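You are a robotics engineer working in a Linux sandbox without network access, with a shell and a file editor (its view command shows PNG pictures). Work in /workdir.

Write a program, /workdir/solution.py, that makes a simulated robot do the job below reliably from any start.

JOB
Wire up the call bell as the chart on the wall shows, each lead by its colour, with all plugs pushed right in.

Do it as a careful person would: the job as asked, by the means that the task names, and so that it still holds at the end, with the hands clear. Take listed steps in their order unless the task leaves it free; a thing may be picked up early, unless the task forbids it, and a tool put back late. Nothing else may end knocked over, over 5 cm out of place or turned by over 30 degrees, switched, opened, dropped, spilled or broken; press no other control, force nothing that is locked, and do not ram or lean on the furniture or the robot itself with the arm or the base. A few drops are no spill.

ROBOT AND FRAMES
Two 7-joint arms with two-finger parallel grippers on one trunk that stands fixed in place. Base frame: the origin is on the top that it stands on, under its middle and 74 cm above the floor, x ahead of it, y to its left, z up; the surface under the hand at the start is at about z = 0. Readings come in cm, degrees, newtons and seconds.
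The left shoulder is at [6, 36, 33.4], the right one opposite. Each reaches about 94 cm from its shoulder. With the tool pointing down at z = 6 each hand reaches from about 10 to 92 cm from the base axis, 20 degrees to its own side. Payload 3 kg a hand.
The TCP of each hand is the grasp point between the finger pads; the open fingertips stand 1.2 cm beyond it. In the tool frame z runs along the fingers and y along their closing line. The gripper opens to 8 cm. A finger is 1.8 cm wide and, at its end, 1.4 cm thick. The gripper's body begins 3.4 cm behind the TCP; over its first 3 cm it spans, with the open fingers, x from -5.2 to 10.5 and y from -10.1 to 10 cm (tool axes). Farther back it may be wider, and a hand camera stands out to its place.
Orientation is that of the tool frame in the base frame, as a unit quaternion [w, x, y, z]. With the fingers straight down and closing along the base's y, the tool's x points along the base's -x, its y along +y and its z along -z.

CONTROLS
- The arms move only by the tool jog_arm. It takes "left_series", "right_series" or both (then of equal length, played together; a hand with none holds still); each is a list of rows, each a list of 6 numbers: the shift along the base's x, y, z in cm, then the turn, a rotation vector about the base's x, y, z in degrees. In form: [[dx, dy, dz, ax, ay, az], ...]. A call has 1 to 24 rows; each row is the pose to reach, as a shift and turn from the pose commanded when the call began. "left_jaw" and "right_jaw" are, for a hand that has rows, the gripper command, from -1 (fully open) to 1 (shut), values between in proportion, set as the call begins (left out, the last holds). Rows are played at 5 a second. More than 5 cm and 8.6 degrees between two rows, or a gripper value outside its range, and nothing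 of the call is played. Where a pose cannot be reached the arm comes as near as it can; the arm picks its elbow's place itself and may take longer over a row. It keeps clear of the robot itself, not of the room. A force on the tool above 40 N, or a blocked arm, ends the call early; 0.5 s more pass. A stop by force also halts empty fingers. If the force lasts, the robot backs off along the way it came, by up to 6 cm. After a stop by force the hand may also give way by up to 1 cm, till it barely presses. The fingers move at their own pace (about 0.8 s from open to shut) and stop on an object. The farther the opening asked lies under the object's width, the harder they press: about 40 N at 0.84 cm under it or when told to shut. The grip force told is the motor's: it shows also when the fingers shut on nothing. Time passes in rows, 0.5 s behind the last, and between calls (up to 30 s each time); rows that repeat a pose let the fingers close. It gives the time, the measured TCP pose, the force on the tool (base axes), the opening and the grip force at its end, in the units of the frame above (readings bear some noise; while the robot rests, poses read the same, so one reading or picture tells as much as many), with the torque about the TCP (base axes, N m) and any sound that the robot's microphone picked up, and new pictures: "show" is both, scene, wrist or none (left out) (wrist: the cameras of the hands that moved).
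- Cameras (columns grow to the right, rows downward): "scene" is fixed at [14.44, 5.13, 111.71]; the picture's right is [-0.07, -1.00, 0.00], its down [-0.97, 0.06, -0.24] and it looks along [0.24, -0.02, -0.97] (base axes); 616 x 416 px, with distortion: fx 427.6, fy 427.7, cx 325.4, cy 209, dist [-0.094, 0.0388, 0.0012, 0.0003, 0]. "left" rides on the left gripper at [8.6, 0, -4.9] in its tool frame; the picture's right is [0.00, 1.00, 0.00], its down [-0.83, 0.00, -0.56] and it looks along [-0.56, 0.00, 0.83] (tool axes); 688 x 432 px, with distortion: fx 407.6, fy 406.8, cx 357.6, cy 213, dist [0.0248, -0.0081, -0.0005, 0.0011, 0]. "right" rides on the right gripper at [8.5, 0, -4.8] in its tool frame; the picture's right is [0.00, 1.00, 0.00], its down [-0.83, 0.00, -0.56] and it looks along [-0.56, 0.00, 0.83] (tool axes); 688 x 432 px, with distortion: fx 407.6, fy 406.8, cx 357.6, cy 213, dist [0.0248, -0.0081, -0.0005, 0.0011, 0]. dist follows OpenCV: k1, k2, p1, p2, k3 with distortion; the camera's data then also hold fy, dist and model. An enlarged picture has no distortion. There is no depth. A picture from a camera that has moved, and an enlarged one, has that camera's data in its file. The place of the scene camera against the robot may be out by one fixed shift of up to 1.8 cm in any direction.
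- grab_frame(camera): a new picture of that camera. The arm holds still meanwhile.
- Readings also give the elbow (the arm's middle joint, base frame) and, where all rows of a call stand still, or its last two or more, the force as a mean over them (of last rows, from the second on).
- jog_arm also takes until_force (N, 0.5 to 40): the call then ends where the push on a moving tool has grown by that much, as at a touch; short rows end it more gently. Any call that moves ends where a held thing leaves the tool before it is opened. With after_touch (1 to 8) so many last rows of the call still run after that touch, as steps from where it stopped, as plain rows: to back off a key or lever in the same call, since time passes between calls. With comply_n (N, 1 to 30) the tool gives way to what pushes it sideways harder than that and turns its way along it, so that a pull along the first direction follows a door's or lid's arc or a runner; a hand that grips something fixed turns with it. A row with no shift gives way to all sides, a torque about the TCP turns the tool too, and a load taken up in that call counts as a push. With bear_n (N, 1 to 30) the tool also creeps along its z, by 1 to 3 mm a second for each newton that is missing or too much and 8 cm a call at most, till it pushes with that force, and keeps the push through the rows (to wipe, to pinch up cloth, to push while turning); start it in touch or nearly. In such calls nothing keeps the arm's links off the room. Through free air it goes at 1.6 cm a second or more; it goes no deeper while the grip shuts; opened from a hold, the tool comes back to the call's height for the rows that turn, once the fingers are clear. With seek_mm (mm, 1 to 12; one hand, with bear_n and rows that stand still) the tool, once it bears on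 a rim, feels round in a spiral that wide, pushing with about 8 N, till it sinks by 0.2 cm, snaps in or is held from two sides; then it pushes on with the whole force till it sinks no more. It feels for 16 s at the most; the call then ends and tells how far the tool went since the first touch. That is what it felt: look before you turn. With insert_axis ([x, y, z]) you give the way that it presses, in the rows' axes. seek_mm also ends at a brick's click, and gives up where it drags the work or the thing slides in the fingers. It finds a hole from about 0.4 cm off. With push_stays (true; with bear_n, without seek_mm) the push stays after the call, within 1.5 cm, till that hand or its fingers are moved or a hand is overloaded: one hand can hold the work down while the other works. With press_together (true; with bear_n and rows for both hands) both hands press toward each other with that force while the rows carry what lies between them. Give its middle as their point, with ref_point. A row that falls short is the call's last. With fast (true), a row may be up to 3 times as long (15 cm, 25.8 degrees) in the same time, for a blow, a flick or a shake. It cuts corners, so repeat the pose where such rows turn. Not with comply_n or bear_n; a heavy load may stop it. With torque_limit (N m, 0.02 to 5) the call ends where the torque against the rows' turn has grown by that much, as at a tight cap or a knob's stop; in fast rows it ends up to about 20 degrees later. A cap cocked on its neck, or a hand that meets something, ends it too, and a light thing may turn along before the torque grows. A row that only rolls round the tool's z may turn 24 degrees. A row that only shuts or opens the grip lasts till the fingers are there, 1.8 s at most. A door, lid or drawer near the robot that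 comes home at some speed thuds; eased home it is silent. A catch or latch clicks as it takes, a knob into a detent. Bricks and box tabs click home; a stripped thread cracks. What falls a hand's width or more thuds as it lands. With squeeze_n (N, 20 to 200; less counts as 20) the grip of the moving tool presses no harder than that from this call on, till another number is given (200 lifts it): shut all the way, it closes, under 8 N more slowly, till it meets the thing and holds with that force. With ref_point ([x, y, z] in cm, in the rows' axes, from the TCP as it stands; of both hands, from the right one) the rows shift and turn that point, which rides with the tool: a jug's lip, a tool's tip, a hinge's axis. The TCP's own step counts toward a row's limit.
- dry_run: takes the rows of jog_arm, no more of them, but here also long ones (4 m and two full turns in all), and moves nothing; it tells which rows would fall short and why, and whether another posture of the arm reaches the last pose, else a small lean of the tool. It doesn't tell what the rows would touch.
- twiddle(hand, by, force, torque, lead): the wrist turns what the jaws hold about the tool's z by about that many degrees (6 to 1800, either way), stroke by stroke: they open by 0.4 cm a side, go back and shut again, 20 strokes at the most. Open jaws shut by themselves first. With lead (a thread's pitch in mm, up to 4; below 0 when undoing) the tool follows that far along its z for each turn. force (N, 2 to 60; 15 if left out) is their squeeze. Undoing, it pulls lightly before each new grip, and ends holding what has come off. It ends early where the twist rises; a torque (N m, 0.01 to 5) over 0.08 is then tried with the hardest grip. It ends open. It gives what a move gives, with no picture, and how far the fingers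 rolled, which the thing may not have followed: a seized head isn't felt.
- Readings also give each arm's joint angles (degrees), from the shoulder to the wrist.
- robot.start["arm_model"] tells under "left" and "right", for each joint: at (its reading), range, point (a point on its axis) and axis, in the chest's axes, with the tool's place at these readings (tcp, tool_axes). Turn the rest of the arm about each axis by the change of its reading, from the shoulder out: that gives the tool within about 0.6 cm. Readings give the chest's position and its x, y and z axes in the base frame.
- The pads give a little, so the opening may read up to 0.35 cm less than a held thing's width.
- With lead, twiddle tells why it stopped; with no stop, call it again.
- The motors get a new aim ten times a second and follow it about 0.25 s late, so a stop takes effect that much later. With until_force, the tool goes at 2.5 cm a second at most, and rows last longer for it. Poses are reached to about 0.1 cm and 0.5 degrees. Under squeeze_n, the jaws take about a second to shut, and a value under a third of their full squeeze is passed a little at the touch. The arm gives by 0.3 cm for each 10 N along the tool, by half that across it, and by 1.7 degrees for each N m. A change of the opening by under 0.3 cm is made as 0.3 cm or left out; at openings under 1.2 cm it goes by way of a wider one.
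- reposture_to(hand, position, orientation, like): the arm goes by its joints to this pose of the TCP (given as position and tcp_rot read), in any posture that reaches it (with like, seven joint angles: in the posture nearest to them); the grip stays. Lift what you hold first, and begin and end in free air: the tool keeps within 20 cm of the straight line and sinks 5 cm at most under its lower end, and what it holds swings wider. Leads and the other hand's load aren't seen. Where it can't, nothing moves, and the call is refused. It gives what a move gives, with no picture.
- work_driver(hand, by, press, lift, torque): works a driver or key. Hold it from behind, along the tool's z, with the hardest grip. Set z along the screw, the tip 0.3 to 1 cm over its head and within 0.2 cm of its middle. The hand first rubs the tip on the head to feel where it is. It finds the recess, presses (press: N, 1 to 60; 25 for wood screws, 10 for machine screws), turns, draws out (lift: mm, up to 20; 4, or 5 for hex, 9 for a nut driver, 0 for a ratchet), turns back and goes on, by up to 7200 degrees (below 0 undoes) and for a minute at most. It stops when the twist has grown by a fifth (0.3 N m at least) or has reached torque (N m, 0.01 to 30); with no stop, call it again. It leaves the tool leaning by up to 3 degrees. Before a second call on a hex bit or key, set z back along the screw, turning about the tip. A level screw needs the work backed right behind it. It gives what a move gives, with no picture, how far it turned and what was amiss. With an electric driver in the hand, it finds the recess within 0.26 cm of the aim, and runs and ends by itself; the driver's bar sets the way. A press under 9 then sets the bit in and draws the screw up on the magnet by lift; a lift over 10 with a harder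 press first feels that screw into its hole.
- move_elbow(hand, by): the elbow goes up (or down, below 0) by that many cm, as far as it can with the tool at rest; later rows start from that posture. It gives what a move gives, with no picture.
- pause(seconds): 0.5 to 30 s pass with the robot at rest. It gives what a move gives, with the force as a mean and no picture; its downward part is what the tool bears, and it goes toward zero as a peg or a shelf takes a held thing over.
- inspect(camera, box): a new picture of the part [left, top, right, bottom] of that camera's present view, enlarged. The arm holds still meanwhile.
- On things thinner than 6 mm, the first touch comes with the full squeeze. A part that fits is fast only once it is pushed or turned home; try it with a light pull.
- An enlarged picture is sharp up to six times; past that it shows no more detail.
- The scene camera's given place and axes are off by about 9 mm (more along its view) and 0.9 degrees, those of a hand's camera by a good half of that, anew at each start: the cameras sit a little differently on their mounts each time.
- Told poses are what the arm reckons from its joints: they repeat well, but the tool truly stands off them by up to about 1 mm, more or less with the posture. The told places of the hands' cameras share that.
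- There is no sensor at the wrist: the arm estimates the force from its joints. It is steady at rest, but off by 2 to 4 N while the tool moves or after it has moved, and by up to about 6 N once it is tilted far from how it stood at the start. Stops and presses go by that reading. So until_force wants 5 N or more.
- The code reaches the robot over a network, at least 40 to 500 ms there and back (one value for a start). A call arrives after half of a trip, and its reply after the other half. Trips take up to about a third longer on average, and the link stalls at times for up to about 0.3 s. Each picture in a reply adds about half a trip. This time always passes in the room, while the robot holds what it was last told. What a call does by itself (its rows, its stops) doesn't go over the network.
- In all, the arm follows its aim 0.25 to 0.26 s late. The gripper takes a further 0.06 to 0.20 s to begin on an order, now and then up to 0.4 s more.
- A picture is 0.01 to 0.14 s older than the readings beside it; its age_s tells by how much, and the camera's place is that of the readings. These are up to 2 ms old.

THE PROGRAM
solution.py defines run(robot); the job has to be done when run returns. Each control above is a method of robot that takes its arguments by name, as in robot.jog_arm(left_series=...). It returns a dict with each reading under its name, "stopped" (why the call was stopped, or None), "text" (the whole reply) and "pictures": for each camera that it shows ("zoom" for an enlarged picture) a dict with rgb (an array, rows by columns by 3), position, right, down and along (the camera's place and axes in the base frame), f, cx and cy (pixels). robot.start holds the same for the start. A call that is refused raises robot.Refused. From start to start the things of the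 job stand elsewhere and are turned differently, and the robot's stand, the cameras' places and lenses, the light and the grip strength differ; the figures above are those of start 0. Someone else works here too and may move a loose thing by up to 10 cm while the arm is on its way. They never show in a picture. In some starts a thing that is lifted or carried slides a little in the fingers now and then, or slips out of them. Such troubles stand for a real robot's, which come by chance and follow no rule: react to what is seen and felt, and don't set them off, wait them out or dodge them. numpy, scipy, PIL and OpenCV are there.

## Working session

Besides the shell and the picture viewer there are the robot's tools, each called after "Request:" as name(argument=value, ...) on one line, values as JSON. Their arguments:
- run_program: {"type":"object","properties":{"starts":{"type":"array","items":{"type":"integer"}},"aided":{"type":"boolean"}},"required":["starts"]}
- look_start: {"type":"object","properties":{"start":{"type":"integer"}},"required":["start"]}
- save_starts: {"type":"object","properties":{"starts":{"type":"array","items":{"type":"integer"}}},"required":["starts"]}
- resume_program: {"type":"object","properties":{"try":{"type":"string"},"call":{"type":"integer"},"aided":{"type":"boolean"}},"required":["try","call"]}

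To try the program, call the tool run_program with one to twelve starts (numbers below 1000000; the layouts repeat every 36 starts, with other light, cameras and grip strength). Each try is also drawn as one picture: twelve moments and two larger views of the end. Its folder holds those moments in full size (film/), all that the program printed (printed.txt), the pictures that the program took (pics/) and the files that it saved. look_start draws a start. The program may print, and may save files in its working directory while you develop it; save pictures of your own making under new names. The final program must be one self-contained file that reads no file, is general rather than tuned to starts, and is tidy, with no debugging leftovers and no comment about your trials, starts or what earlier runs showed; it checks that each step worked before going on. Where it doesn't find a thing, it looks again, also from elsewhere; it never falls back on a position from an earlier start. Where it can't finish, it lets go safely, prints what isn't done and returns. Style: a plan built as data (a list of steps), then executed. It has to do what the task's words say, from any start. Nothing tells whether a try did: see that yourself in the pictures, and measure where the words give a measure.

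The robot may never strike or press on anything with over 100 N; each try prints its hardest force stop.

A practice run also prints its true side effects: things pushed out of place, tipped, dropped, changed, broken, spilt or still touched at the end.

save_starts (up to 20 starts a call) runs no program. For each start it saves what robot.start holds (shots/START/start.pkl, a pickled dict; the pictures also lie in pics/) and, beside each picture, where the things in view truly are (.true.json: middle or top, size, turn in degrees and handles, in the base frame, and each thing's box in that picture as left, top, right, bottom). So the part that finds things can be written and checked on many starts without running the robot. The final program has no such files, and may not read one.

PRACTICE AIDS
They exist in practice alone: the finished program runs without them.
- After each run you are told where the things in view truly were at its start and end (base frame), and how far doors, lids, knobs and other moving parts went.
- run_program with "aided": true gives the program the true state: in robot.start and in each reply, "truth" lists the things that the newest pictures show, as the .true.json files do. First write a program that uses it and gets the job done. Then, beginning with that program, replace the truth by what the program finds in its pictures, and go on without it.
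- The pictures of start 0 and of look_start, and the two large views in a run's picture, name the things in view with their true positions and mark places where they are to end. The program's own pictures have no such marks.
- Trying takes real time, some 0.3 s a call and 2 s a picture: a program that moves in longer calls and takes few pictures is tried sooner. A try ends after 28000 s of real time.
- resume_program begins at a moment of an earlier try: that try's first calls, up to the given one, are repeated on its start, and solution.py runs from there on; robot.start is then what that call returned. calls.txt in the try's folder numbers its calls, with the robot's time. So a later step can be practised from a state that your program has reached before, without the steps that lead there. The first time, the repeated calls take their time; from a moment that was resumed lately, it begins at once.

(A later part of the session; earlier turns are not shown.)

```bash
cd /workdir && cat src/70_skills.py
```

```text
# ---------------------------------------------------------------- the work

class Socket:
    """gap is how far a plug still stands out of it, or None if it is empty; firm is whether that was pushed to its stop."""

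    def __init__(self, place):
        self.place, self.colour, self.gap, self.firm = place, None, None, False

    @property
    def filled(self):
        return self.gap is not None

    @property
    def done(self):
        return self.filled and self.firm and self.gap < HOME_GAP


class Job:
    """What is known of the call bell, and the steps that wire it."""

    def __init__(self, robot):
        self.rig, self.sockets, self.loose = Rig(robot), [], []
        self.hands = list(self.rig.hands.values())
        self.sightings, self.survey_shifts = [], cycle([0, 4, -4])
        self.mishaps, self.tight = Counter(), TIGHT

    @property
    def room(self):
        return self.rig.room

    def hands_for(self, y):
        """Both hands, first the one that works best at y: the one from across."""
        return sorted(self.hands, key=lambda hand: hand.sign * y)

    def ends(self, colour):
        """The two sockets of a lead, the left one first."""
        return [socket for socket in self.sockets if socket.colour == colour]

    def seated(self, socket, gap=0.0):
        return Plug(socket.colour, socket.place - gap * self.room.inward, self.room.inward)

    def unfinished(self):
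        """The colours of the leads that are not yet home at both ends."""
        return [colour for colour in COLOURS if sum(socket.done for socket in self.ends(colour)) < 2]

    def solid(self):
        """Points on the plugs that are in."""
        hoops = [self.seated(socket, socket.gap).hoop(along, BODY_RADIUS)
                 for socket in self.sockets if socket.filled for along in np.arange(-4.0, 0.1, 1.0)]
        return np.vstack([np.zeros((0, 3))] + hoops)

    # -------- looking

    def park(self):
        for hand in self.hands:
            hand.park()

    def survey(self):
        """Finds the sockets from many sides, which also tells how each camera sits on its hand."""
        aside = next(self.survey_shifts)
        self.park()
        for hand, (y, distance, yaw, tilt) in product(self.hands, SURVEY_VIEWS):
            target = self.room.world([0, aside - hand.sign * y, SOCKET_HEIGHT])
            view = self.glance([hand], [camera_pose(target, distance, -hand.sign * yaw * share, tilt) for share in (1, 0.5, 0)])
            self.sightings += [(hand, view, pixel) for pixel in find_rings(view, self.room)]
        for _ in range(2):
            groups = socket_row(self.sightings)
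            if len(groups) < 2 * len(COLOURS):
                raise Setback("too few sockets were found")
            places, misses = adjust(groups, self.hands)
        if np.median(np.abs(misses)) > 0.6:
            raise Setback("the pictures of the sockets do not agree")
        self.sockets = [Socket(place) for place in places]
        middle = (places[0] + places[-1]) / 2
        self.rig.room = Room(np.r_[middle[:2], places[:, 2].mean() - SOCKET_HEIGHT], heading(places[0] - places[-1]) - 90, 0.0)

    def read_chart(self):
        """Gives the sockets their colours, by matching the words on the chart with the words over the sockets."""
        views = {view.remount(hand.mount) for hand, view, _ in self.sightings}
        labels = [socket_words(views, self.room, socket.place) for socket in self.sockets]
        for y, z, distance in CHART_VIEWS:
            poses = [camera_pose(self.room.world([WALL_BEHIND, y, z]), distance, self.room.yaw, tilt) for tilt in (36, 28, 20)]
            wiring = match_chart(chart_rows(self.glance(self.hands[::-1], poses), self.room), labels)
            if wiring:
                for number, colour in wiring.items():
                    self.sockets[number].colour = colour
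                return
        self.survey()
        raise Setback("the chart does not match the words over the sockets")

    def glance(self, hands, poses):
        """A picture from the first of poses that one of hands can take."""
        for hand, pose in product(hands, poses):
            q = hand.best_posture(pose)[1]
            if q is not None:
                hand.other.park()
                if hand.route(q):
                    hand.swing(pose, q)
                    return hand.look()
        raise Setback(f"neither arm can look from {np.round(poses[0].p)}")

    def note_plugs(self, board):
        """Updates the loose plugs with what a map shows, and returns the ones it shows."""
        seated = [board.drop(self.seated(socket, socket.gap).middle) for socket in self.sockets if socket.filled]
        found = [plug for colour in COLOURS for plug in board.plugs(colour)
                 if all(np.linalg.norm(plug.middle - image) > 1.5 for image in seated)]
        shown = board.sample(cv2.erode(board.seen.astype(np.uint8), np.ones((31, 31))),
                             np.reshape([plug.middle for plug in self.loose], (-1, 3)), order=0)
        self.loose = found + [plug for plug, visible in zip(self.loose, shown) if not visible
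                              and all(np.linalg.norm(plug.middle - other.middle) > 1.2 for other in found)]
        return found

    def scan_board(self, colour=None):
        """Looks for loose plugs: over the board, or from more and more sides till those of a colour are found."""
        for y, distance, yaw, tilt in SCAN_VIEWS if colour else SCAN_VIEWS[:2]:
            target = self.room.world([-15, y, 0])
            poses = [camera_pose(target, distance, share * yaw, tilt) for share in (1, 0.5, 0)]
            self.note_plugs(BoardMap(self.glance(self.hands_for(y), poses), self.room))
            if colour and len(self.pairs(colour)) == sum(not socket.filled for socket in self.ends(colour)):
                return

    def pairs(self, colour):
        """The lead's empty sockets, each with a loose plug, in the order that disturbs the second plug least."""
        def disturbance(pairs):
            (socket, first), (other, second) = pairs
            flank = np.sign(second.middle[1] - first.middle[1])
            aside = flank * (second.middle[1] - socket.place[1])
            return 3 * max(0.0, 7 - aside) + max(0.0, aside - 14) + CROSSING * (flank * (other.place[1] - socket.place[1]) < 0)

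        sockets = [socket for socket in self.ends(colour) if not socket.filled]
        plugs = [plug for plug in self.loose if plug.colour == colour][:len(sockets)]
        if len(plugs) < 2:
            return [(min(sockets, key=lambda socket: abs(socket.place[1] - plug.middle[1])), plug) for plug in plugs]
        return min((list(zip(*order)) for order in product(permutations(sockets), permutations(plugs))), key=disturbance)

    def next_plugs(self, colour):
        """The pair that comes next, and the other one if its plug lies close by."""
        pairs = self.pairs(colour)
        return [pair for pair in pairs if np.linalg.norm(pair[1].middle - pairs[0][1].middle) < 13]

    def study(self, colour):
        """Looks at a lead's loose plugs from above and from both sides. Returns their spots, the next one first."""
        for _ in range(3):
            if len(self.pairs(colour)) < sum(not socket.filled for socket in self.ends(colour)):
                self.scan_board(colour)
            expected = self.next_plugs(colour)
            if not expected:
                raise Setback(f"no loose {colour} plug was found")
            middle = np.mean([plug.middle for _, plug in expected], axis=0)
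            hands = self.hands_for(middle[1] + expected[0][0].place[1])
            poses = [camera_pose(middle - 2 * self.room.inward, distance, 0, tilt)
                     for distance, tilt in product((27, 33), (-8, -16, 0))]
            boards = [BoardMap(self.glance(hands, poses), self.room)]
            found, pairs = self.note_plugs(boards[0]), self.next_plugs(colour)
            if len(pairs) >= len(expected) and all(plug in found and np.linalg.norm(plug.middle - middle) < 8 for _, plug in pairs):
                break
            self.loose = [plug for plug in self.loose if all(plug is not lost for _, lost in expected)]
        else:
            raise Setback(f"the {colour} plugs were not found again")
        for side in (1, -1):
            poses = [camera_pose(middle - 1.5 * self.room.inward, distance, side * yaw, tilt)
                     for (yaw, tilt), distance in product(SIDE_VIEWS, (27, 33))]
            boards.append(BoardMap(self.glance(hands, poses), self.room))
        scene, spots = Scene(boards, middle, found, self.solid()), []
        for socket, rough in pairs:
            plug, fit = fit_plug(rough, boards)
            if fit < 0.6:
                raise Setback(f"a {colour} plug was moved")
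            other = next(end for end in self.ends(colour) if end is not socket)
            partner = next((loose for _, loose in self.pairs(colour) if loose is not rough), None if other.filled else plug)
            spots.append(Spot(scene, plug, socket, other if spots or other.filled else None, partner))
        return spots

    def check(self, *sockets):
        """Measures from straight above how far the plugs stand out of some sockets, or of all that the chart names."""
        sockets = sockets or [socket for socket in self.sockets if socket.colour]
        while sockets:
            group = [socket for socket in sockets if sockets[0].place[1] - socket.place[1] < 19]
            sockets = sockets[len(group):]
            middle = np.mean([socket.place for socket in group], axis=0)
            Rs = [attitude(self.room.yaw + 180, tilt) for tilt in (-14, -22, -6)]
            poses = [Pose(middle - 0.8 * self.room.inward + height * UP - R @ CAMERA_PLACE, R)
                     for height, R in product((22, 26), Rs)]
            board = BoardMap(self.glance(self.hands_for(middle[1]), poses), self.room, middle[2])
            for socket in group:
                fits = [fit_plug(self.seated(socket, gap), [board]) for gap in np.arange(0, PIN_LENGTH[socket.colour], 0.9)]
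                plug, fit = max(fits, key=lambda entry: entry[1])
                along, across, _ = self.seated(socket).local(plug.shoulder)
                inside = fit > 0.55 and abs(across) < 0.6 and -along < 0.8 * plug.pin and plug.axis @ self.room.inward > 0.95
                socket.gap, socket.firm = max(0.0, -along) if inside else None, socket.firm and inside
                note("   CHECK", socket.colour, round(socket.place[1]), round(fit, 2), round(-along, 2), round(across, 2), round(heading(plug.axis)), socket.gap is not None)

    # -------- choosing

    def lead_order(self):
        """The colours still to wire, in the order in which the leads get least in each other's way."""
        colours = self.unfinished()
        pairs = {colour: self.pairs(colour) for colour in colours}
        plugs = {colour: [tethered(plug, pairs[colour][0][0].place) if second else plug
                          for second, (_, plug) in enumerate(pairs[colour])] for colour in colours}
        lying = {colour: sprawl([plug for _, plug in pairs[colour]]) for colour in colours}
        hanging = {colour: arch(*[socket.place for socket in self.ends(colour)], self.room) for colour in colours}

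        def hindrance(points, colour, margin):
            return sum(min(1.0, crowding(points, push_pose(plug), margin=margin) / 6) for plug in plugs[colour])

        def dragging(early, late):
            """Of two leads that cross, the one farther back mostly lies on top; it is drawn in among the other's neighbours."""
            if not len(lying[early]) or not len(lying[late]) or cdist(lying[early], lying[late]).min() > 0.8:
                return 0.0
            middle = hanging[early][:, 1].mean()
            neighbours = sum(cable[:, 1].min() < middle < cable[:, 1].max() for cable in hanging.values())
            return neighbours * (0.2 if lying[late][:, 0].mean() < lying[early][:, 0].mean() else 0.09)

        cost = {(early, late): hindrance(lying[late], early, 0.7) + hindrance(hanging[early], late, 1.0)
                + 0.3 * hindrance(hanging[early], late, 3.0) + dragging(early, late)
                for early, late in permutations(colours, 2)}
        return min(permutations(colours), key=lambda order: sum(cost[pair] for pair in combinations(order, 2)))

    def reach(self, grip, then, hands, finish=()):
        """A hand and a posture above grip from which it can take hold and jog on through then and finish, or None."""
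        path, solid = [backed(grip).shifted(6 * UP), backed(grip), grip] + then, self.solid()
        if not all(hand_is_clear(a.towards(b, share), self.room, solid) for a, b in zip(path, path[1:]) for share in (0.5, 1)):
            return None
        path += finish
        path += [backed(path[-1]), raised(backed(path[-1]), CLEAR_HEIGHT)]
        options = [(*hand.best_posture(path[0], path[1:], low=True), hand) for hand in hands]
        options = [(min(comfort, 12) - 3 * hands.index(hand), hand, q) for comfort, q, hand in options if q is not None]
        return max(options, key=lambda option: option[0])[1:] if options else None

    def carry_route(self, grip, way_out, socket, roll):
        """The poses from a grip on the board to just before the socket, and the pose with the plug home."""
        home = push_pose(self.seated(socket), roll)
        front = home.shifted(-(PIN_LENGTH[socket.colour] + 0.6) * self.room.inward)
        over, clear = front.shifted(3.5 * UP), grip.shifted(0.4 * UP + way_out)
        return [grip.shifted(0.4 * UP), clear, raised(clear, over.p[2]), over, front], home

    def reach_socket(self, grip, way_out, socket):
        """A hand, its posture and its roll about the pin for taking a plug straight to its socket, or None."""
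        hands = self.hands_for(socket.place[1])
        for rolled, group in ((0, hands), (1, hands[:1]), (1, hands[1:])):
            roll = 8.0 * rolled * group[0].sign
            route, home = self.carry_route(grip, way_out, socket, roll)
            choice = self.reach(grip, route[:3], group, route[3:] + [home])
            if choice:
                return (*choice, roll)
        return None

    def good_places(self, spot, doubt):
        """The open places from which an arm could plug the plug in, even if it lands doubt cm short; the best first."""
        verdicts = []
        for cost, place in spot.open_places()[:150]:
            good = next((good for near, good in verdicts if np.linalg.norm(near - place.middle) < 2.2), None)
            if good is None:
                later = spot.when_taken(place)
                later = later.headed(heading(later.axis) * (1 + 0.15 * doubt), -doubt * self.room.inward)
                good = self.reach_socket(push_pose(later), np.zeros(3), spot.socket) is not None
                verdicts.append((place.middle, good))
            if good:
                yield cost, place

    def choose_move(self, spot, tolerance, doubt):
        """A hand, its posture, a grip and a route that move a plug to where it can be taken, or None."""
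        grips = [grip for grip in spot.moving_grips() if grip.crowding < tolerance]
        hands = self.hands_for(spot.plug.middle[1] + spot.socket.place[1])
        best, least, failed = None, np.inf, Counter()
        for cost, place in self.good_places(spot, doubt) if grips else ():
            if cost + min(grip.awkward for grip in grips) > least:
                break
            for effort, grip in spot.efforts(grips, place):
                if cost + effort < least and failed[id(grip)] < 3:
                    route = spot.move_route(grip, place)
                    total = cost + effort + spot.snagging(route)
                    choice = total < least and self.reach(grip.pose, route, hands)
                    failed[id(grip)] += choice is None
                    if choice:
                        best, least, chosen = (*choice, grip, route), total, place
        note("   moving", *(("lever", best[2].lever, "skew", best[2].skew, "crowd", round(best[2].crowding, 1), "awk", round(best[2].awkward, 1), "snag", round(spot.snagging(best[3]), 1), np.round(spot.plug.shoulder, 1), "->", np.round(chosen.shoulder, 1), round(heading(chosen.axis)), "trouble", round(spot.trouble(chosen, 0.1), 1), "cost", round(least, 1)) if best else ("NONE", len(grips))))
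        return best

    # -------- handling

    def take(self, hand, q, grip, spot=None):
        """Comes down and takes hold, after a last look from close by at the spot's plug. Returns the pose of the hold."""
        pose = grip.pose
        hand.swing(backed(pose).shifted(6 * UP), q, grip.opening)
        hand.move(backed(pose), until_force=GUARD)
        if spot:
            close = BoardMap(hand.look(), self.room)
            plug = fit_plug(spot.plug, [spot.scene.boards[0], close])[0]
            if Outline(close, plug).overlap(plug) < 0.55 or np.linalg.norm(plug.middle - spot.plug.middle) > 0.6:
                raise Setback(f"the {plug.colour} plug was moved")
            pose = spot.plug.carries(pose, plug)
        hand.jog(pose.shifted(-2.5 * pose.R[:, 2]), pose, step=0.5, until_force=GUARD)
        if hand.pose.gap(pose)[0] > 0.35:
            raise Setback("something lies under the fingers")
        hand.set_jaws(0.0)
        if not hand.holds(grip.least):
            raise Setback("the fingers did not get their hold")
        return pose

    def let_go(self, hand):
        """Opens the fingers and takes the hand up, shaking off a cable that has caught on them."""
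        if hand.reading("opening") < PLUG_OPENING - 0.2:
            hand.set_jaws(PLUG_OPENING + 0.1)
        hand.aim = hand.pose
        if hand.pose.p[2] < 7 and hand.can_jog(backed(hand.pose)):
            hand.jog(backed(hand.pose), until_force=GUARD + 2)
        low = hand.pose
        for opening, twist, ahead in SHAKES:
            slack = Pose(low.p + ahead * self.room.inward, turn("z", twist) @ low.R)
            ways = [[slack, raised(slack, height)] for height in (CLEAR_HEIGHT, 14) if height > low.p[2]]
            way = next((way for way in ways if hand.can_jog(*way)), None)
            if way is None and twist == ahead == 0:
                return
            if way and hand_is_clear(slack, self.room, self.solid()) or twist == ahead == 0:
                if not hand.jog(*way, opening=opening, until_force=GUARD + 2)["stopped"]:
                    return
                note("   HOOKED", opening, twist, ahead)
                hand.jog(raised(hand.pose, low.p[2]), until_force=2 * GUARD)
        raise Setback(f"the {hand.side} hand is caught in a cable")

    def free_hands(self):
        """Lets go of whatever is held, and lifts the hands off the work."""
        for hand in self.hands:
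            if hand.pose.p[2] < 16 or hand.holds(THIN):
                self.let_go(hand)

    def enter(self, hand, home, pin):
        """Brings the held plug's pin into the socket before it, feeling for the hole if it meets the rim."""
        def depth():
            return pin - (home.p - hand.pose.p) @ self.room.inward

        hand.jog(home, step=0.3, until_force=GUARD)
        if depth() < 0.15:
            hand.jog(bear_n=14, seek_mm=5, insert_axis=self.room.inward.tolist())
        if depth() < 0.15:
            raise Setback("the pin did not find its socket")

    def push_home(self, hand, home):
        """Pushes the held plug on, giving way to the sides, till it snaps. Returns the hardest push."""
        hardest = 0.0
        for beyond in (0.7, 1.5):
            if not self.rig.snapped:
                goal = hand.pose.shifted(((home.p - hand.pose.p) @ self.room.inward + beyond) * self.room.inward)
                stopped = hand.jog(goal, step=0.2, until_force=FULL_PUSH, comply_n=3)["stopped"]
                hardest = max(hardest, FULL_PUSH if stopped else -hand.reading("force") @ self.room.inward)
                hand.relax()
        return hardest

    def plug_in(self, spot, grip, hand, q, roll):
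        held, socket = self.take(hand, q, grip, spot), spot.socket
        route, home = self.carry_route(held, spot.way_out(), socket, roll)
        try:
            hand.move(*route, until_force=GUARD + 2)
            peek(hand)
            if not hand.holds(1.0):
                raise Setback(f"the {socket.colour} plug slipped out")
            self.rig.snapped = False
            self.enter(hand, home, spot.plug.pin)
            self.push_home(hand, home)
        except Setback:
            self.put_back(hand, route)
            self.let_go(hand)
            self.check(socket)
            raise
        socket.gap, socket.firm = 0.0, self.rig.snapped
        if not socket.firm and spot.plug.pin < 2:
            self.put_back(hand, route)
        self.let_go(hand)
        if not socket.firm:
            self.check(socket)
        if not socket.filled:
            raise Setback(f"the {socket.colour} plug did not stay in")
        self.loose.remove(min(self.loose, key=lambda plug: np.linalg.norm(plug.middle - spot.plug.middle)))

    def put_back(self, hand, route):
        """Draws a plug that is still held off the boxes, unless it is fast in its socket, and lays it down where it was."""
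        if hand.holds(THIN):
            hand.aim = hand.pose
            out = hand.pose.shifted(min(0.0, (route[-1].p - hand.pose.p) @ self.room.inward) * self.room.inward)
            way = [out, raised(out, route[2].p[2]), route[2], route[1]] if out.p[2] > 4 else []
            if way and hand.can_jog(*way) and not hand.jog(out, step=0.3, until_force=GUARD)["stopped"]:
                hand.jog(*way[1:], until_force=2 * GUARD)

    def press_in(self, socket):
        """Takes a plug that stands out of its socket by its boot, and pushes it home from behind."""
        grip = Grip(push_pose(self.seated(socket, socket.gap), hold=BOOT_HOLD), least=THIN)
        home = push_pose(self.seated(socket), hold=BOOT_HOLD)
        choice = self.reach(grip.pose, [], self.hands_for(socket.place[1]), [home])
        if choice is None:
            raise Setback(f"neither arm reaches the {socket.colour} plug in its socket")
        try:
            self.take(*choice, grip)
            self.rig.snapped = False
            socket.firm = self.push_home(choice[0], home) > FULL_PUSH - 6 or self.rig.snapped
        finally:
            self.let_go(choice[0])
            self.check(socket)
        if not socket.done:
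            raise Setback(f"the {socket.colour} plug is not home")

    def make_room(self, spot):
        """Moves a plug to where it can be taken. Tells whether there was a way to."""
        choice = self.choose_move(spot, FREE, 1.5) or self.choose_move(spot, self.tight, 0.0)
        if choice:
            hand, q, grip, route = choice
            self.take(hand, q, grip, None if grip.lever else spot)
            if hand.jog(*route, until_force=GUARD + 2)["stopped"]:
                hand.jog(hand.pose.towards(route[0], 0.4), until_force=2 * GUARD)
            moved = hand.pose.p - grip.pose.p
            self.loose = [plug.headed(heading(plug.axis), moved * [1, 1, 0])
                          if np.linalg.norm(plug.middle - spot.plug.middle) < 1 else plug for plug in self.loose]
            self.let_go(hand)
        return choice is not None

    def plug_next(self, colour):
        """Puts a lead's next plug into its socket, after moving it or its partner into the open where need be."""
        for moves in range(6):
            if self.rig.state["time"] > PATIENCE:
                raise Blocked("it is taking too long")
            spot, *others = self.study(colour)
            grip = spot.push_grip()
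            choice = self.reach_socket(grip.pose, spot.way_out(), spot.socket)
            note("   plug", colour, np.round(spot.plug.shoulder, 1), round(heading(spot.plug.axis)), "to", round(spot.socket.place[1]), "push", round(grip.crowding, 1), choice and (choice[0].side, choice[2]), "out", np.round(spot.way_out(), 1), "cable", len(spot.cable), [(np.round(o.plug.shoulder, 1), round(heading(o.when_taken(o.plug).axis)), round(o.trouble(o.plug, 0.1), 1)) for o in others])
            keep(self, [spot] + others)
            if choice is None or grip.crowding > (FREE if moves < 2 else TIGHT) or self.mishaps[colour] > 1:
                self.mishaps[colour] = min(self.mishaps[colour], 1)
                if self.make_room(spot):
                    continue
            if moves < 3 and any(other.trouble(other.plug, 0.1) > TIGHT and self.make_room(other) for other in others):
                continue
            if choice is None or grip.crowding > self.tight:
                break
            self.mishaps[colour] += 1
            self.plug_in(spot, grip, *choice)
            self.mishaps[colour] = 0
            return
        raise Blocked(f"a {colour} plug lies where it cannot be taken")

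    def wire(self, colour):
        """Gets both plugs of a lead home."""
        while colour in self.unfinished():
            standing = [socket for socket in self.ends(colour) if socket.filled and not socket.done]
            if standing:
                self.press_in(standing[0])
            else:
                self.plug_next(colour)


# ---------------------------------------------------------------- the plan

Step = namedtuple("Step", "words action arguments", defaults=((),))

LEARNING_PLAN = [Step("find the sockets", Job.survey), Step("read the chart", Job.read_chart)]
FINDING_PLAN = [Step("find the loose plugs", Job.scan_board)]
CLOSING_PLAN = [Step("let go", Job.free_hands), Step("take the hands clear", Job.park)]


def wiring_plan(job):
    leads = [Step(f"wire the {colour} lead", Job.wire, (colour,)) for colour in job.lead_order()]
    return leads + [Step("check all plugs", Job.check)]


def attempt(job, step):
    """Tries a step till it works, letting go after each failure. Tells whether it worked."""
    for _ in range(TRIES):
        note("=====", step.words)
        try:
            step.action(job, *step.arguments)
            return True
        except Exception as trouble:
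            note("SETBACK", repr(trouble), "" if isinstance(trouble, Setback) else traceback.format_exc())
            print(f"could not {step.words}: {trouble}")
            with suppress(Setback):
                job.free_hands()
            if isinstance(trouble, Blocked):
                break
    return False


def execute(job, plan):
    """Works through a plan, going on past steps that fail. Tells whether all of them worked."""
    return all([attempt(job, step) for step in plan])


def run(robot):
    job = Job(robot)
    if all(attempt(job, step) for step in LEARNING_PLAN):
        for job.tight in ROUNDS:
            if job.unfinished() and execute(job, FINDING_PLAN):
                execute(job, wiring_plan(job))
    finale(job)
    execute(job, CLOSING_PLAN)
    for colour in job.unfinished():
        print(f"not done: the {colour} lead is not pushed home at both ends")
```

```bash
cd /workdir && cat src/10_geom.py src/20_arm.py src/30_view.py src/40_hand.py
```

```text
# ---------------------------------------------------------------- geometry

def turn(axis, degrees):
    return Rotation.from_euler(axis, degrees, degrees=True).as_matrix()


def unit(v):
    v = np.asarray(v, float)
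    return v / np.linalg.norm(v, axis=-1, keepdims=True)


def rotvec(matrix):
    return Rotation.from_matrix(matrix).as_rotvec(degrees=True)


def rotmat(vector):
    return Rotation.from_rotvec(vector, degrees=True).as_matrix()


def heading(direction):
    return np.degrees(np.arctan2(direction[1], direction[0]))


def attitude(yaw=0.0, tilt=0.0):
    """Tool axes with the fingers down, leaning forward by tilt, then turned by yaw."""
    return turn("z", yaw) @ turn("y", -tilt) @ np.diag([-1.0, 1.0, -1.0])


class Pose:
    def __init__(self, p, R):
        self.p, self.R = np.array(p, float), np.array(R, float)

    def shifted(self, by):
        return Pose(self.p + by, self.R)

    def towards(self, other, share):
        return Pose(self.p + (other.p - self.p) * share, rotmat(rotvec(other.R @ self.R.T) * share) @ self.R)

    def gap(self, other):
        return np.linalg.norm(other.p - self.p), np.linalg.norm(rotvec(other.R @ self.R.T))


def camera_pose(target, distance, yaw, tilt):
    """Tool pose that aims the hand's camera at target."""
    R = attitude(yaw, tilt)
    return Pose(np.asarray(target, float) - R @ (distance * CAMERA_AXIS + CAMERA_PLACE), R)


# ---------------------------------------------------------------- arm model

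class Linkage:
    """Kinematics of one arm, and a cover of balls for clearance checks."""

    def __init__(self, start, side):
        model = start["arm_model"][side]
        chest, frame = np.array(start["chest position"]), np.array(start["chest axes"]).T
        self.at, self.range = np.array(model["at"], float), np.array(model["range"], float)
        self.points = np.array(model["point"]) @ frame.T + chest
        self.axes = unit(np.array(model["axis"]) @ frame.T)
        self.tcp = frame @ model["tcp"] + chest
        self.tool = Rotation.from_matrix(frame @ np.array(model["tool_axes"]).T).as_matrix()

    def chain(self, q):
        turns = rotmat(self.axes * (q - self.at)[:, None])
        R, t, points, axes = np.eye(3), np.zeros(3), np.zeros((7, 3)), np.zeros((7, 3))
        for i in range(7):
            points[i], axes[i] = R @ self.points[i] + t, R @ self.axes[i]
            R = R @ turns[i]
            t = points[i] - R @ self.points[i]
        return Pose(R @ self.tcp + t, R @ self.tool), points, axes

    def jacobian(self, q):
        pose, points, axes = self.chain(q)
        return pose, np.vstack([np.cross(axes, pose.p - points).T / 100, axes.T])

    def converge(self, q, goal, rounds=3):
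        """Least joint motion to a near pose, as the arm's own controller moves. None if it is out of reach."""
        for _ in range(rounds + 1):
            pose, J = self.jacobian(q)
            error = np.r_[(goal.p - pose.p) / 100, np.radians(rotvec(goal.R @ pose.R.T))]
            if np.abs(error).max() < 4e-4:
                return q
            step = np.degrees(J.T @ np.linalg.solve(J @ J.T + 1e-5 * np.eye(6), error))
            q = q + step * min(1.0, 20 / np.abs(step).max())
        return None

    def follow(self, q, poses):
        """Postures that jogging straight through poses passes. None if it leaves the reach."""
        track, here = [q], self.chain(q)[0]
        for goal in poses:
            shift, angle = here.gap(goal)
            count = int(max(shift / 2.5, angle / 6)) + 1
            for i in range(1, count + 1):
                q = self.converge(q, here.towards(goal, i / count))
                if q is None:
                    return None
                track.append(q)
            here = goal
        return track

    def postures(self, goal):
        """Postures that reach goal, from a sweep of the elbow to either side."""
        q = ELBOW_UP.copy()
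        side = np.sign(self.points[0, 1])
        q[0] = -side * heading(goal.p - self.points[0])
        here = self.chain(q)[0]
        q[6] += side * (heading(goal.R[:, 0]) - heading(here.R[:, 0]))
        q[6] = (q[6] - self.range[6].mean() + 180) % 360 + self.range[6].mean() - 180
        track = self.follow(q, [goal])
        if track is None:
            return []
        found = [track[-1]]
        for sign in (1, -1):
            q, way = track[-1], sign * np.array([1.0, 0, -1, 0, 0, 0, 0])
            for _ in range(22):
                null = np.linalg.svd(self.jacobian(q)[1])[2][-1]
                way = null * np.sign(null @ way)
                q = self.converge(q + 12 * way, goal)
                if q is None:
                    break
                found.append(q)
        return [q for q in found if self.slack(q) > 0]

    def slack(self, q):
        return min((q - self.range[:, 0]).min(), (self.range[:, 1] - q).min())

    def balls(self, q):
        """Rows of x, y, z, radius: the links first, the hand last."""
        pose, points, axes = self.chain(q)
        shoulder, upper, elbow, wrist, flange = points[[1, 2, 3, 4, 6]]
        lower = wrist - axes[4] * ((wrist - elbow) @ axes[4])
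        links = [(shoulder, 9), (0.5 * (shoulder + upper), 7.5), (upper, 7), (elbow + 6 * axes[3], 7),
                 (elbow - 6 * axes[3], 7), (lower, 7), (0.7 * lower + 0.3 * wrist, 7.5),
                 (0.35 * lower + 0.65 * wrist, 10), (wrist + 6 * axes[5], 7), (wrist - 6 * axes[5], 7),
                 (pose.p - 24 * pose.R[:, 2], 5.5), (pose.p - 15 * pose.R[:, 2], 7)]
        hand = np.c_[HAND_BALLS[:, :3] @ pose.R.T + pose.p, HAND_BALLS[:, 3]]
        return np.vstack([[np.r_[centre, radius] for centre, radius in links], hand])


class Room:
    """The booth, placed by its sockets: origin under the middle of their row, x into the wall.

    Until it is measured it is taken to stand square before the robot, with its side walls nearer by doubt.
    """

    def __init__(self, origin=(50.0, 4.0, 0.0), yaw=0.0, doubt=4.0):
        self.origin, self.yaw, self.R, self.doubt = np.array(origin, float), yaw, turn("z", yaw), doubt
        self.inward, self.left = self.R[:, 0], self.R[:, 1]

    def local(self, points):
        return (np.asarray(points, float) - self.origin) @ self.R

    def world(self, points):
        return np.asarray(points, float) @ self.R.T + self.origin

    def inset(self, points):
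        """How far points lie inside the edges of the board; below 0 they are over the bare bench."""
        x, y, _ = self.local(points).T
        return np.min([x - BOARD_FRONT, BOARD_LEFT - y, y - BOARD_RIGHT], axis=0)

    def ground(self, points, margin=0.0):
        return self.origin[2] + BOARD_TOP * (self.inset(points) > -margin)

    def clearances(self, balls):
        """Least distances of the balls from each wall, the bench, the row of boxes and the robot's mast."""
        x, y, z = self.local(balls[:, :3]).T
        boxes = np.hypot(np.maximum(-x, 0), np.maximum(z - BOXES_TOP, 0))
        mast = np.linalg.norm(balls[:, None, :3] - MAST[:, :3], axis=2) - MAST[:, 3]
        gaps = [WALL_BEHIND - x, WALL_LEFT - self.doubt - y, y - WALL_RIGHT - self.doubt, z, boxes, mast.min(1)]
        return (np.array(gaps) - balls[:, 3]).min(1)


def separation(a, b):
    return (np.linalg.norm(a[:, None, :3] - b[None, :, :3], axis=2) - a[:, None, 3] - b[None, :, 3]).min()


# ---------------------------------------------------------------- pictures

class View:
    """A picture with its camera. mount corrects the camera's told place: shift (cm), then turn (degrees)."""

    def __init__(self, picture, mount=np.zeros(6)):
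        self.picture = picture
        self.rgb = picture["rgb"].astype(np.float32)
        u, _, v = np.linalg.svd(np.array([picture["right"], picture["down"], picture["along"]], float))
        self.told = np.array(picture["position"], float), u @ v
        self.focal = np.array([picture["f"], picture.get("fy", picture["f"])], float)
        self.centre = np.array([picture["cx"], picture["cy"]], float)
        self.dist = np.array(picture.get("dist", np.zeros(5)), float)
        self.remount(mount)

    def remount(self, mount):
        place, axes = self.told
        self.eye, self.axes = place + mount[:3] @ axes, rotmat(mount[3:]) @ axes
        return self

    def project(self, points):
        local = (np.asarray(points, float) - self.eye) @ self.axes.T
        depth = np.maximum(local[..., 2], 1e-3)
        x, y = np.clip(local[..., 0] / depth, -1.6, 1.6), np.clip(local[..., 1] / depth, -1.6, 1.6)
        k1, k2, p1, p2, k3 = self.dist
        r2 = x * x + y * y
        radial = 1 + r2 * (k1 + r2 * (k2 + r2 * k3))
        bent = np.stack([x * radial + 2 * p1 * x * y + p2 * (r2 + 2 * x * x),
                         y * radial + p1 * (r2 + 2 * y * y) + 2 * p2 * x * y], -1)
        return bent * self.focal + self.centre

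    def rays(self, pixels):
        flat = (np.asarray(pixels, float).reshape(-1, 1, 2) - self.centre) / self.focal
        flat = cv2.undistortPoints(flat, np.eye(3), self.dist).reshape(-1, 2)
        return unit(np.c_[flat, np.ones(len(flat))] @ self.axes)

    def shows(self, points, margin=4):
        pixels = self.project(points)
        return ((pixels > margin) & (pixels < np.array(self.rgb.shape[1::-1]) - 1 - margin)).all(-1)

    def colours(self, pixels):
        pixels = np.asarray(pixels, np.float32)
        return cv2.remap(self.rgb, pixels[..., 0], pixels[..., 1], cv2.INTER_LINEAR, borderMode=cv2.BORDER_REPLICATE)

    def flatten(self, corner, across, down, size, scale):
        """The picture laid on a plane at scale pixels a cm, each pixel's place, and where the camera sees it."""
        u, v = np.meshgrid(np.arange(int(size[0] * scale)) / scale, np.arange(int(size[1] * scale)) / scale)
        points = np.asarray(corner, float) + u[..., None] * across + v[..., None] * down
        return self.colours(self.project(points)), points, self.shows(points, 1)


# ---------------------------------------------------------------- hands

class Setback(Exception):
    """A step did not work; it may work when tried afresh."""


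class Blocked(Setback):
    """A step cannot work as things lie now."""


class Hand:
    def __init__(self, rig, side):
        self.rig, self.side, self.sign = rig, side, 1 if side == "left" else -1
        self.arm = Linkage(rig.robot.start, side)
        self.mount = np.zeros(6)
        self.rest = min(self.arm.postures(Pose([28, 35 * self.sign, 60], attitude())), key=lambda q: abs(q[0]) + abs(q[2]))
        self.waypoints = [q for place in WAYPOINTS for q in self.arm.postures(Pose(place, attitude()))[::3]]
        self.trail = []
        self.aim = self.pose

    @property
    def other(self):
        return self.rig.hands["right" if self.side == "left" else "left"]

    def reading(self, name):
        return np.array(self.rig.state[f"{self.side}_{name}"], float)

    @property
    def pose(self):
        return Pose(self.reading("position"), Rotation.from_quat(np.roll(self.reading("tcp_rot"), -1)).as_matrix())

    @property
    def joints(self):
        return self.reading("joint angles")

    def look(self, around=None, width=None):
        """A new picture; enlarged so that it spans width cm about the point around, if that is given."""
        if around is None:
            reply = self.rig.call("grab_frame", camera=self.side)
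        else:
            view = self.expected_view()
            size = np.array(view.rgb.shape[1::-1], float)
            half = size / 2 * np.clip(width * view.focal[0] / np.linalg.norm(around - view.eye) / size[0], 1 / 6, 1)
            middle = np.clip(view.project(around), half, size - half)
            box = [int(round(v)) for v in np.r_[middle - half, middle + half]]
            reply = self.rig.call("inspect", camera=self.side, box=box)
        return View(next(iter(reply["pictures"].values())), self.mount)

    def expected_view(self):
        """The camera as it stands now, without taking a picture."""
        start = self.rig.robot.start
        then = Pose(start[f"{self.side}_position"],
                    Rotation.from_quat(np.roll(start[f"{self.side}_tcp_rot"], -1)).as_matrix())
        picture, now = dict(start["pictures"][self.side]), self.pose
        moved = now.R @ then.R.T
        picture["position"] = now.p + moved @ (picture["position"] - then.p)
        for name in ("right", "down", "along"):
            picture[name] = moved @ picture[name]
        return View(picture, self.mount)

    def can_jog(self, *poses):
        """Whether the arm keeps off its limits, the other arm and the room on a straight way through poses."""
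        track, beside = self.arm.follow(self.joints, poses), self.other.joints
        least = np.minimum(0.0, self.margins([self.joints], beside, low=True)) - LEEWAY
        return track is not None and (self.margins(track, beside, low=True) > least).all()

    def jog(self, *poses, step=3.0, opening=None, settle=2, **options):
        """Straight moves through poses. Returns the reply of the last call."""
        if poses and not self.can_jog(*poses):
            raise Setback(f"the {self.side} arm has no room for its next move")
        rows, here = [], self.aim
        for goal in poses:
            shift, angle = here.gap(goal)
            count = int(max(shift / step, angle / 6)) + 1
            rows += [here.towards(goal, i / count) for i in range(1, count + 1)]
            here = goal
        rows += [here] * settle
        if opening is not None:
            options[f"{self.side}_jaw"] = float(np.clip(1 - opening / 4, -1, 1))
        for first in range(0, len(rows), 24):
            part = rows[first:first + 24]
            series = [[*map(float, row.p - self.aim.p), *map(float, rotvec(row.R @ self.aim.R.T))] for row in part]
            reply = self.rig.call("jog_arm", **{f"{self.side}_series": series}, **options)
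            self.aim = self.pose if reply["stopped"] or {"bear_n", "comply_n"} & set(options) else part[-1]
            if reply["stopped"]:
                break
        return reply

    def move(self, *poses, **options):
        """A jog that has to arrive."""
        for _ in range(2):
            reply = self.jog(*poses, **options)
            shift, angle = self.pose.gap(poses[-1])
            if reply["stopped"] or shift > 2.5 or angle > 6 or np.linalg.norm(self.reading("force")) > 12:
                break
            if shift < 0.3 and angle < 1.5:
                return
            self.aim, poses = self.pose, poses[-1:]
        raise Setback(f"the {self.side} hand did not get to its place ({reply['stopped'] or 'out of reach'})")

    def relax(self):
        """Takes back as much as the arm has given under the force on the tool."""
        self.jog(self.pose.shifted(ARM_GIVE * self.reading("force")))
        self.aim = self.pose

    def set_jaws(self, opening):
        return self.jog(opening=opening, settle=3)

    def holds(self, least):
        """Whether the fingers are shut on something at least that thick, and no thicker than a plug."""
        return least < self.reading("opening") < 2 * BODY_RADIUS + 0.25

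    def margins(self, track, beside, low=False):
        """How far a run of postures keeps off the joint limits, the other arm in posture beside, and the room."""
        others, margins = self.other.arm.balls(beside), []
        for q in track:
            balls = self.arm.balls(q)
            gaps = np.r_[separation(balls, others) - 2, self.rig.room.clearances(balls[:LINK_BALLS] if low else balls)]
            margins.append(np.r_[self.arm.slack(q) - 3, 6 * gaps])
        return np.min(margins, axis=0)

    def room_for(self, track, low=False):
        """How comfortable a run of postures is while the other arm rests: above 0 it is safe."""
        return self.margins(track, self.other.rest, low).min()

    def best_posture(self, first, then=(), low=False):
        """A comfortable posture at first, for jogging on through then: its comfort and itself, or None."""
        def merit(comfort, q):
            return min(comfort, 20) - 0.03 * np.abs(q - self.joints).max() - 0.05 * abs(q[0] - ELBOW_INWARD)

        best = (-np.inf, -np.inf, None)
        starts = [(self.room_for([q], low), q) for q in self.arm.postures(first)]
        for comfort, q in sorted(starts, key=lambda start: -merit(*start)):
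            if comfort > 0 and merit(comfort, q) > best[0]:
                track = self.arm.follow(q, then)
                comfort = self.room_for(track, low) if track else -np.inf
                if comfort > 0 and merit(comfort, q) > best[0]:
                    best = (merit(comfort, q), comfort, q)
        return best[1:]

    def route(self, q):
        """The shortest safe run of postures that ends at q, or None."""
        now, beside = self.joints, self.other.joints
        least = np.minimum(0.0, self.margins([now], beside) - 1)

        def safe(*ends):
            return all((self.margins([posture], beside) > least).all()
                       for posture in np.linspace(*ends, int(np.abs(ends[1] - ends[0]).max() / 4) + 2)[1:])

        if safe(now, q):
            return [q]
        vias = self.arm.postures(self.pose)[::2] + self.waypoints + self.trail[-6:]
        nodes = [now, q] + [via for via in vias if safe(via, via)]
        lengths = cdist(nodes, nodes) + 40
        queue, reached = [(0.0, 0.0, (0, 0))], set()
        while queue:
            _, length, path = heappop(queue)
            if path[-1] not in reached and (path[-1] == 0 or safe(nodes[path[-2]], nodes[path[-1]])):
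                if path[-1] == 1:
                    return [nodes[i] for i in path[2:]]
                reached.add(path[-1])
                for i, step in enumerate(lengths[path[-1]]):
                    heappush(queue, (length + step + lengths[i, 1], length + step, path + (i,)))
        return None

    def travel(self, q):
        """Through free air to the posture q, by the joints."""
        route = self.route(q)
        if route is None:
            raise Setback(f"the {self.side} arm has no free way")
        for posture in route:
            pose = self.arm.chain(posture)[0]
            quat = np.roll(Rotation.from_matrix(pose.R).as_quat(), 1)
            self.trail.append(self.joints)
            reply = self.rig.call("reposture_to", hand=self.side, position=pose.p.tolist(),
                                  orientation=quat.tolist(), like=posture.tolist())
            self.aim = self.pose if reply["stopped"] else pose
            if reply["stopped"]:
                raise Setback(f"the {self.side} arm was stopped ({reply['stopped']})")

    def swing(self, goal, q=None, opening=8.0):
        """Through free air to goal, with the other arm out of the way."""
        if q is None:
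            q = self.best_posture(goal)[1]
        if q is None:
            raise Setback(f"the {self.side} arm has no posture for {np.round(goal.p)}")
        self.other.park()
        self.travel(q)
        self.move(goal, opening=opening)

    def park(self):
        if np.abs(self.joints - self.rest).max() > 10:
            self.travel(self.rest)


class Rig:
    """The robot with its latest readings; snapped is set whenever a plug is heard to snap in."""

    def __init__(self, robot):
        self.robot, self.state, self.room, self.snapped = robot, robot.start, Room(), False
        self.hands = {side: Hand(self, side) for side in ("left", "right")}

    def call(self, name, **arguments):
        try:
            reply = getattr(self.robot, name)(**arguments)
        except self.robot.Refused as why:
            raise Setback(f"{name} was refused: {why}")
        if "left_position" in reply:
            self.state = reply
        self.snapped |= "snap" in reply["text"]
        return reply
```

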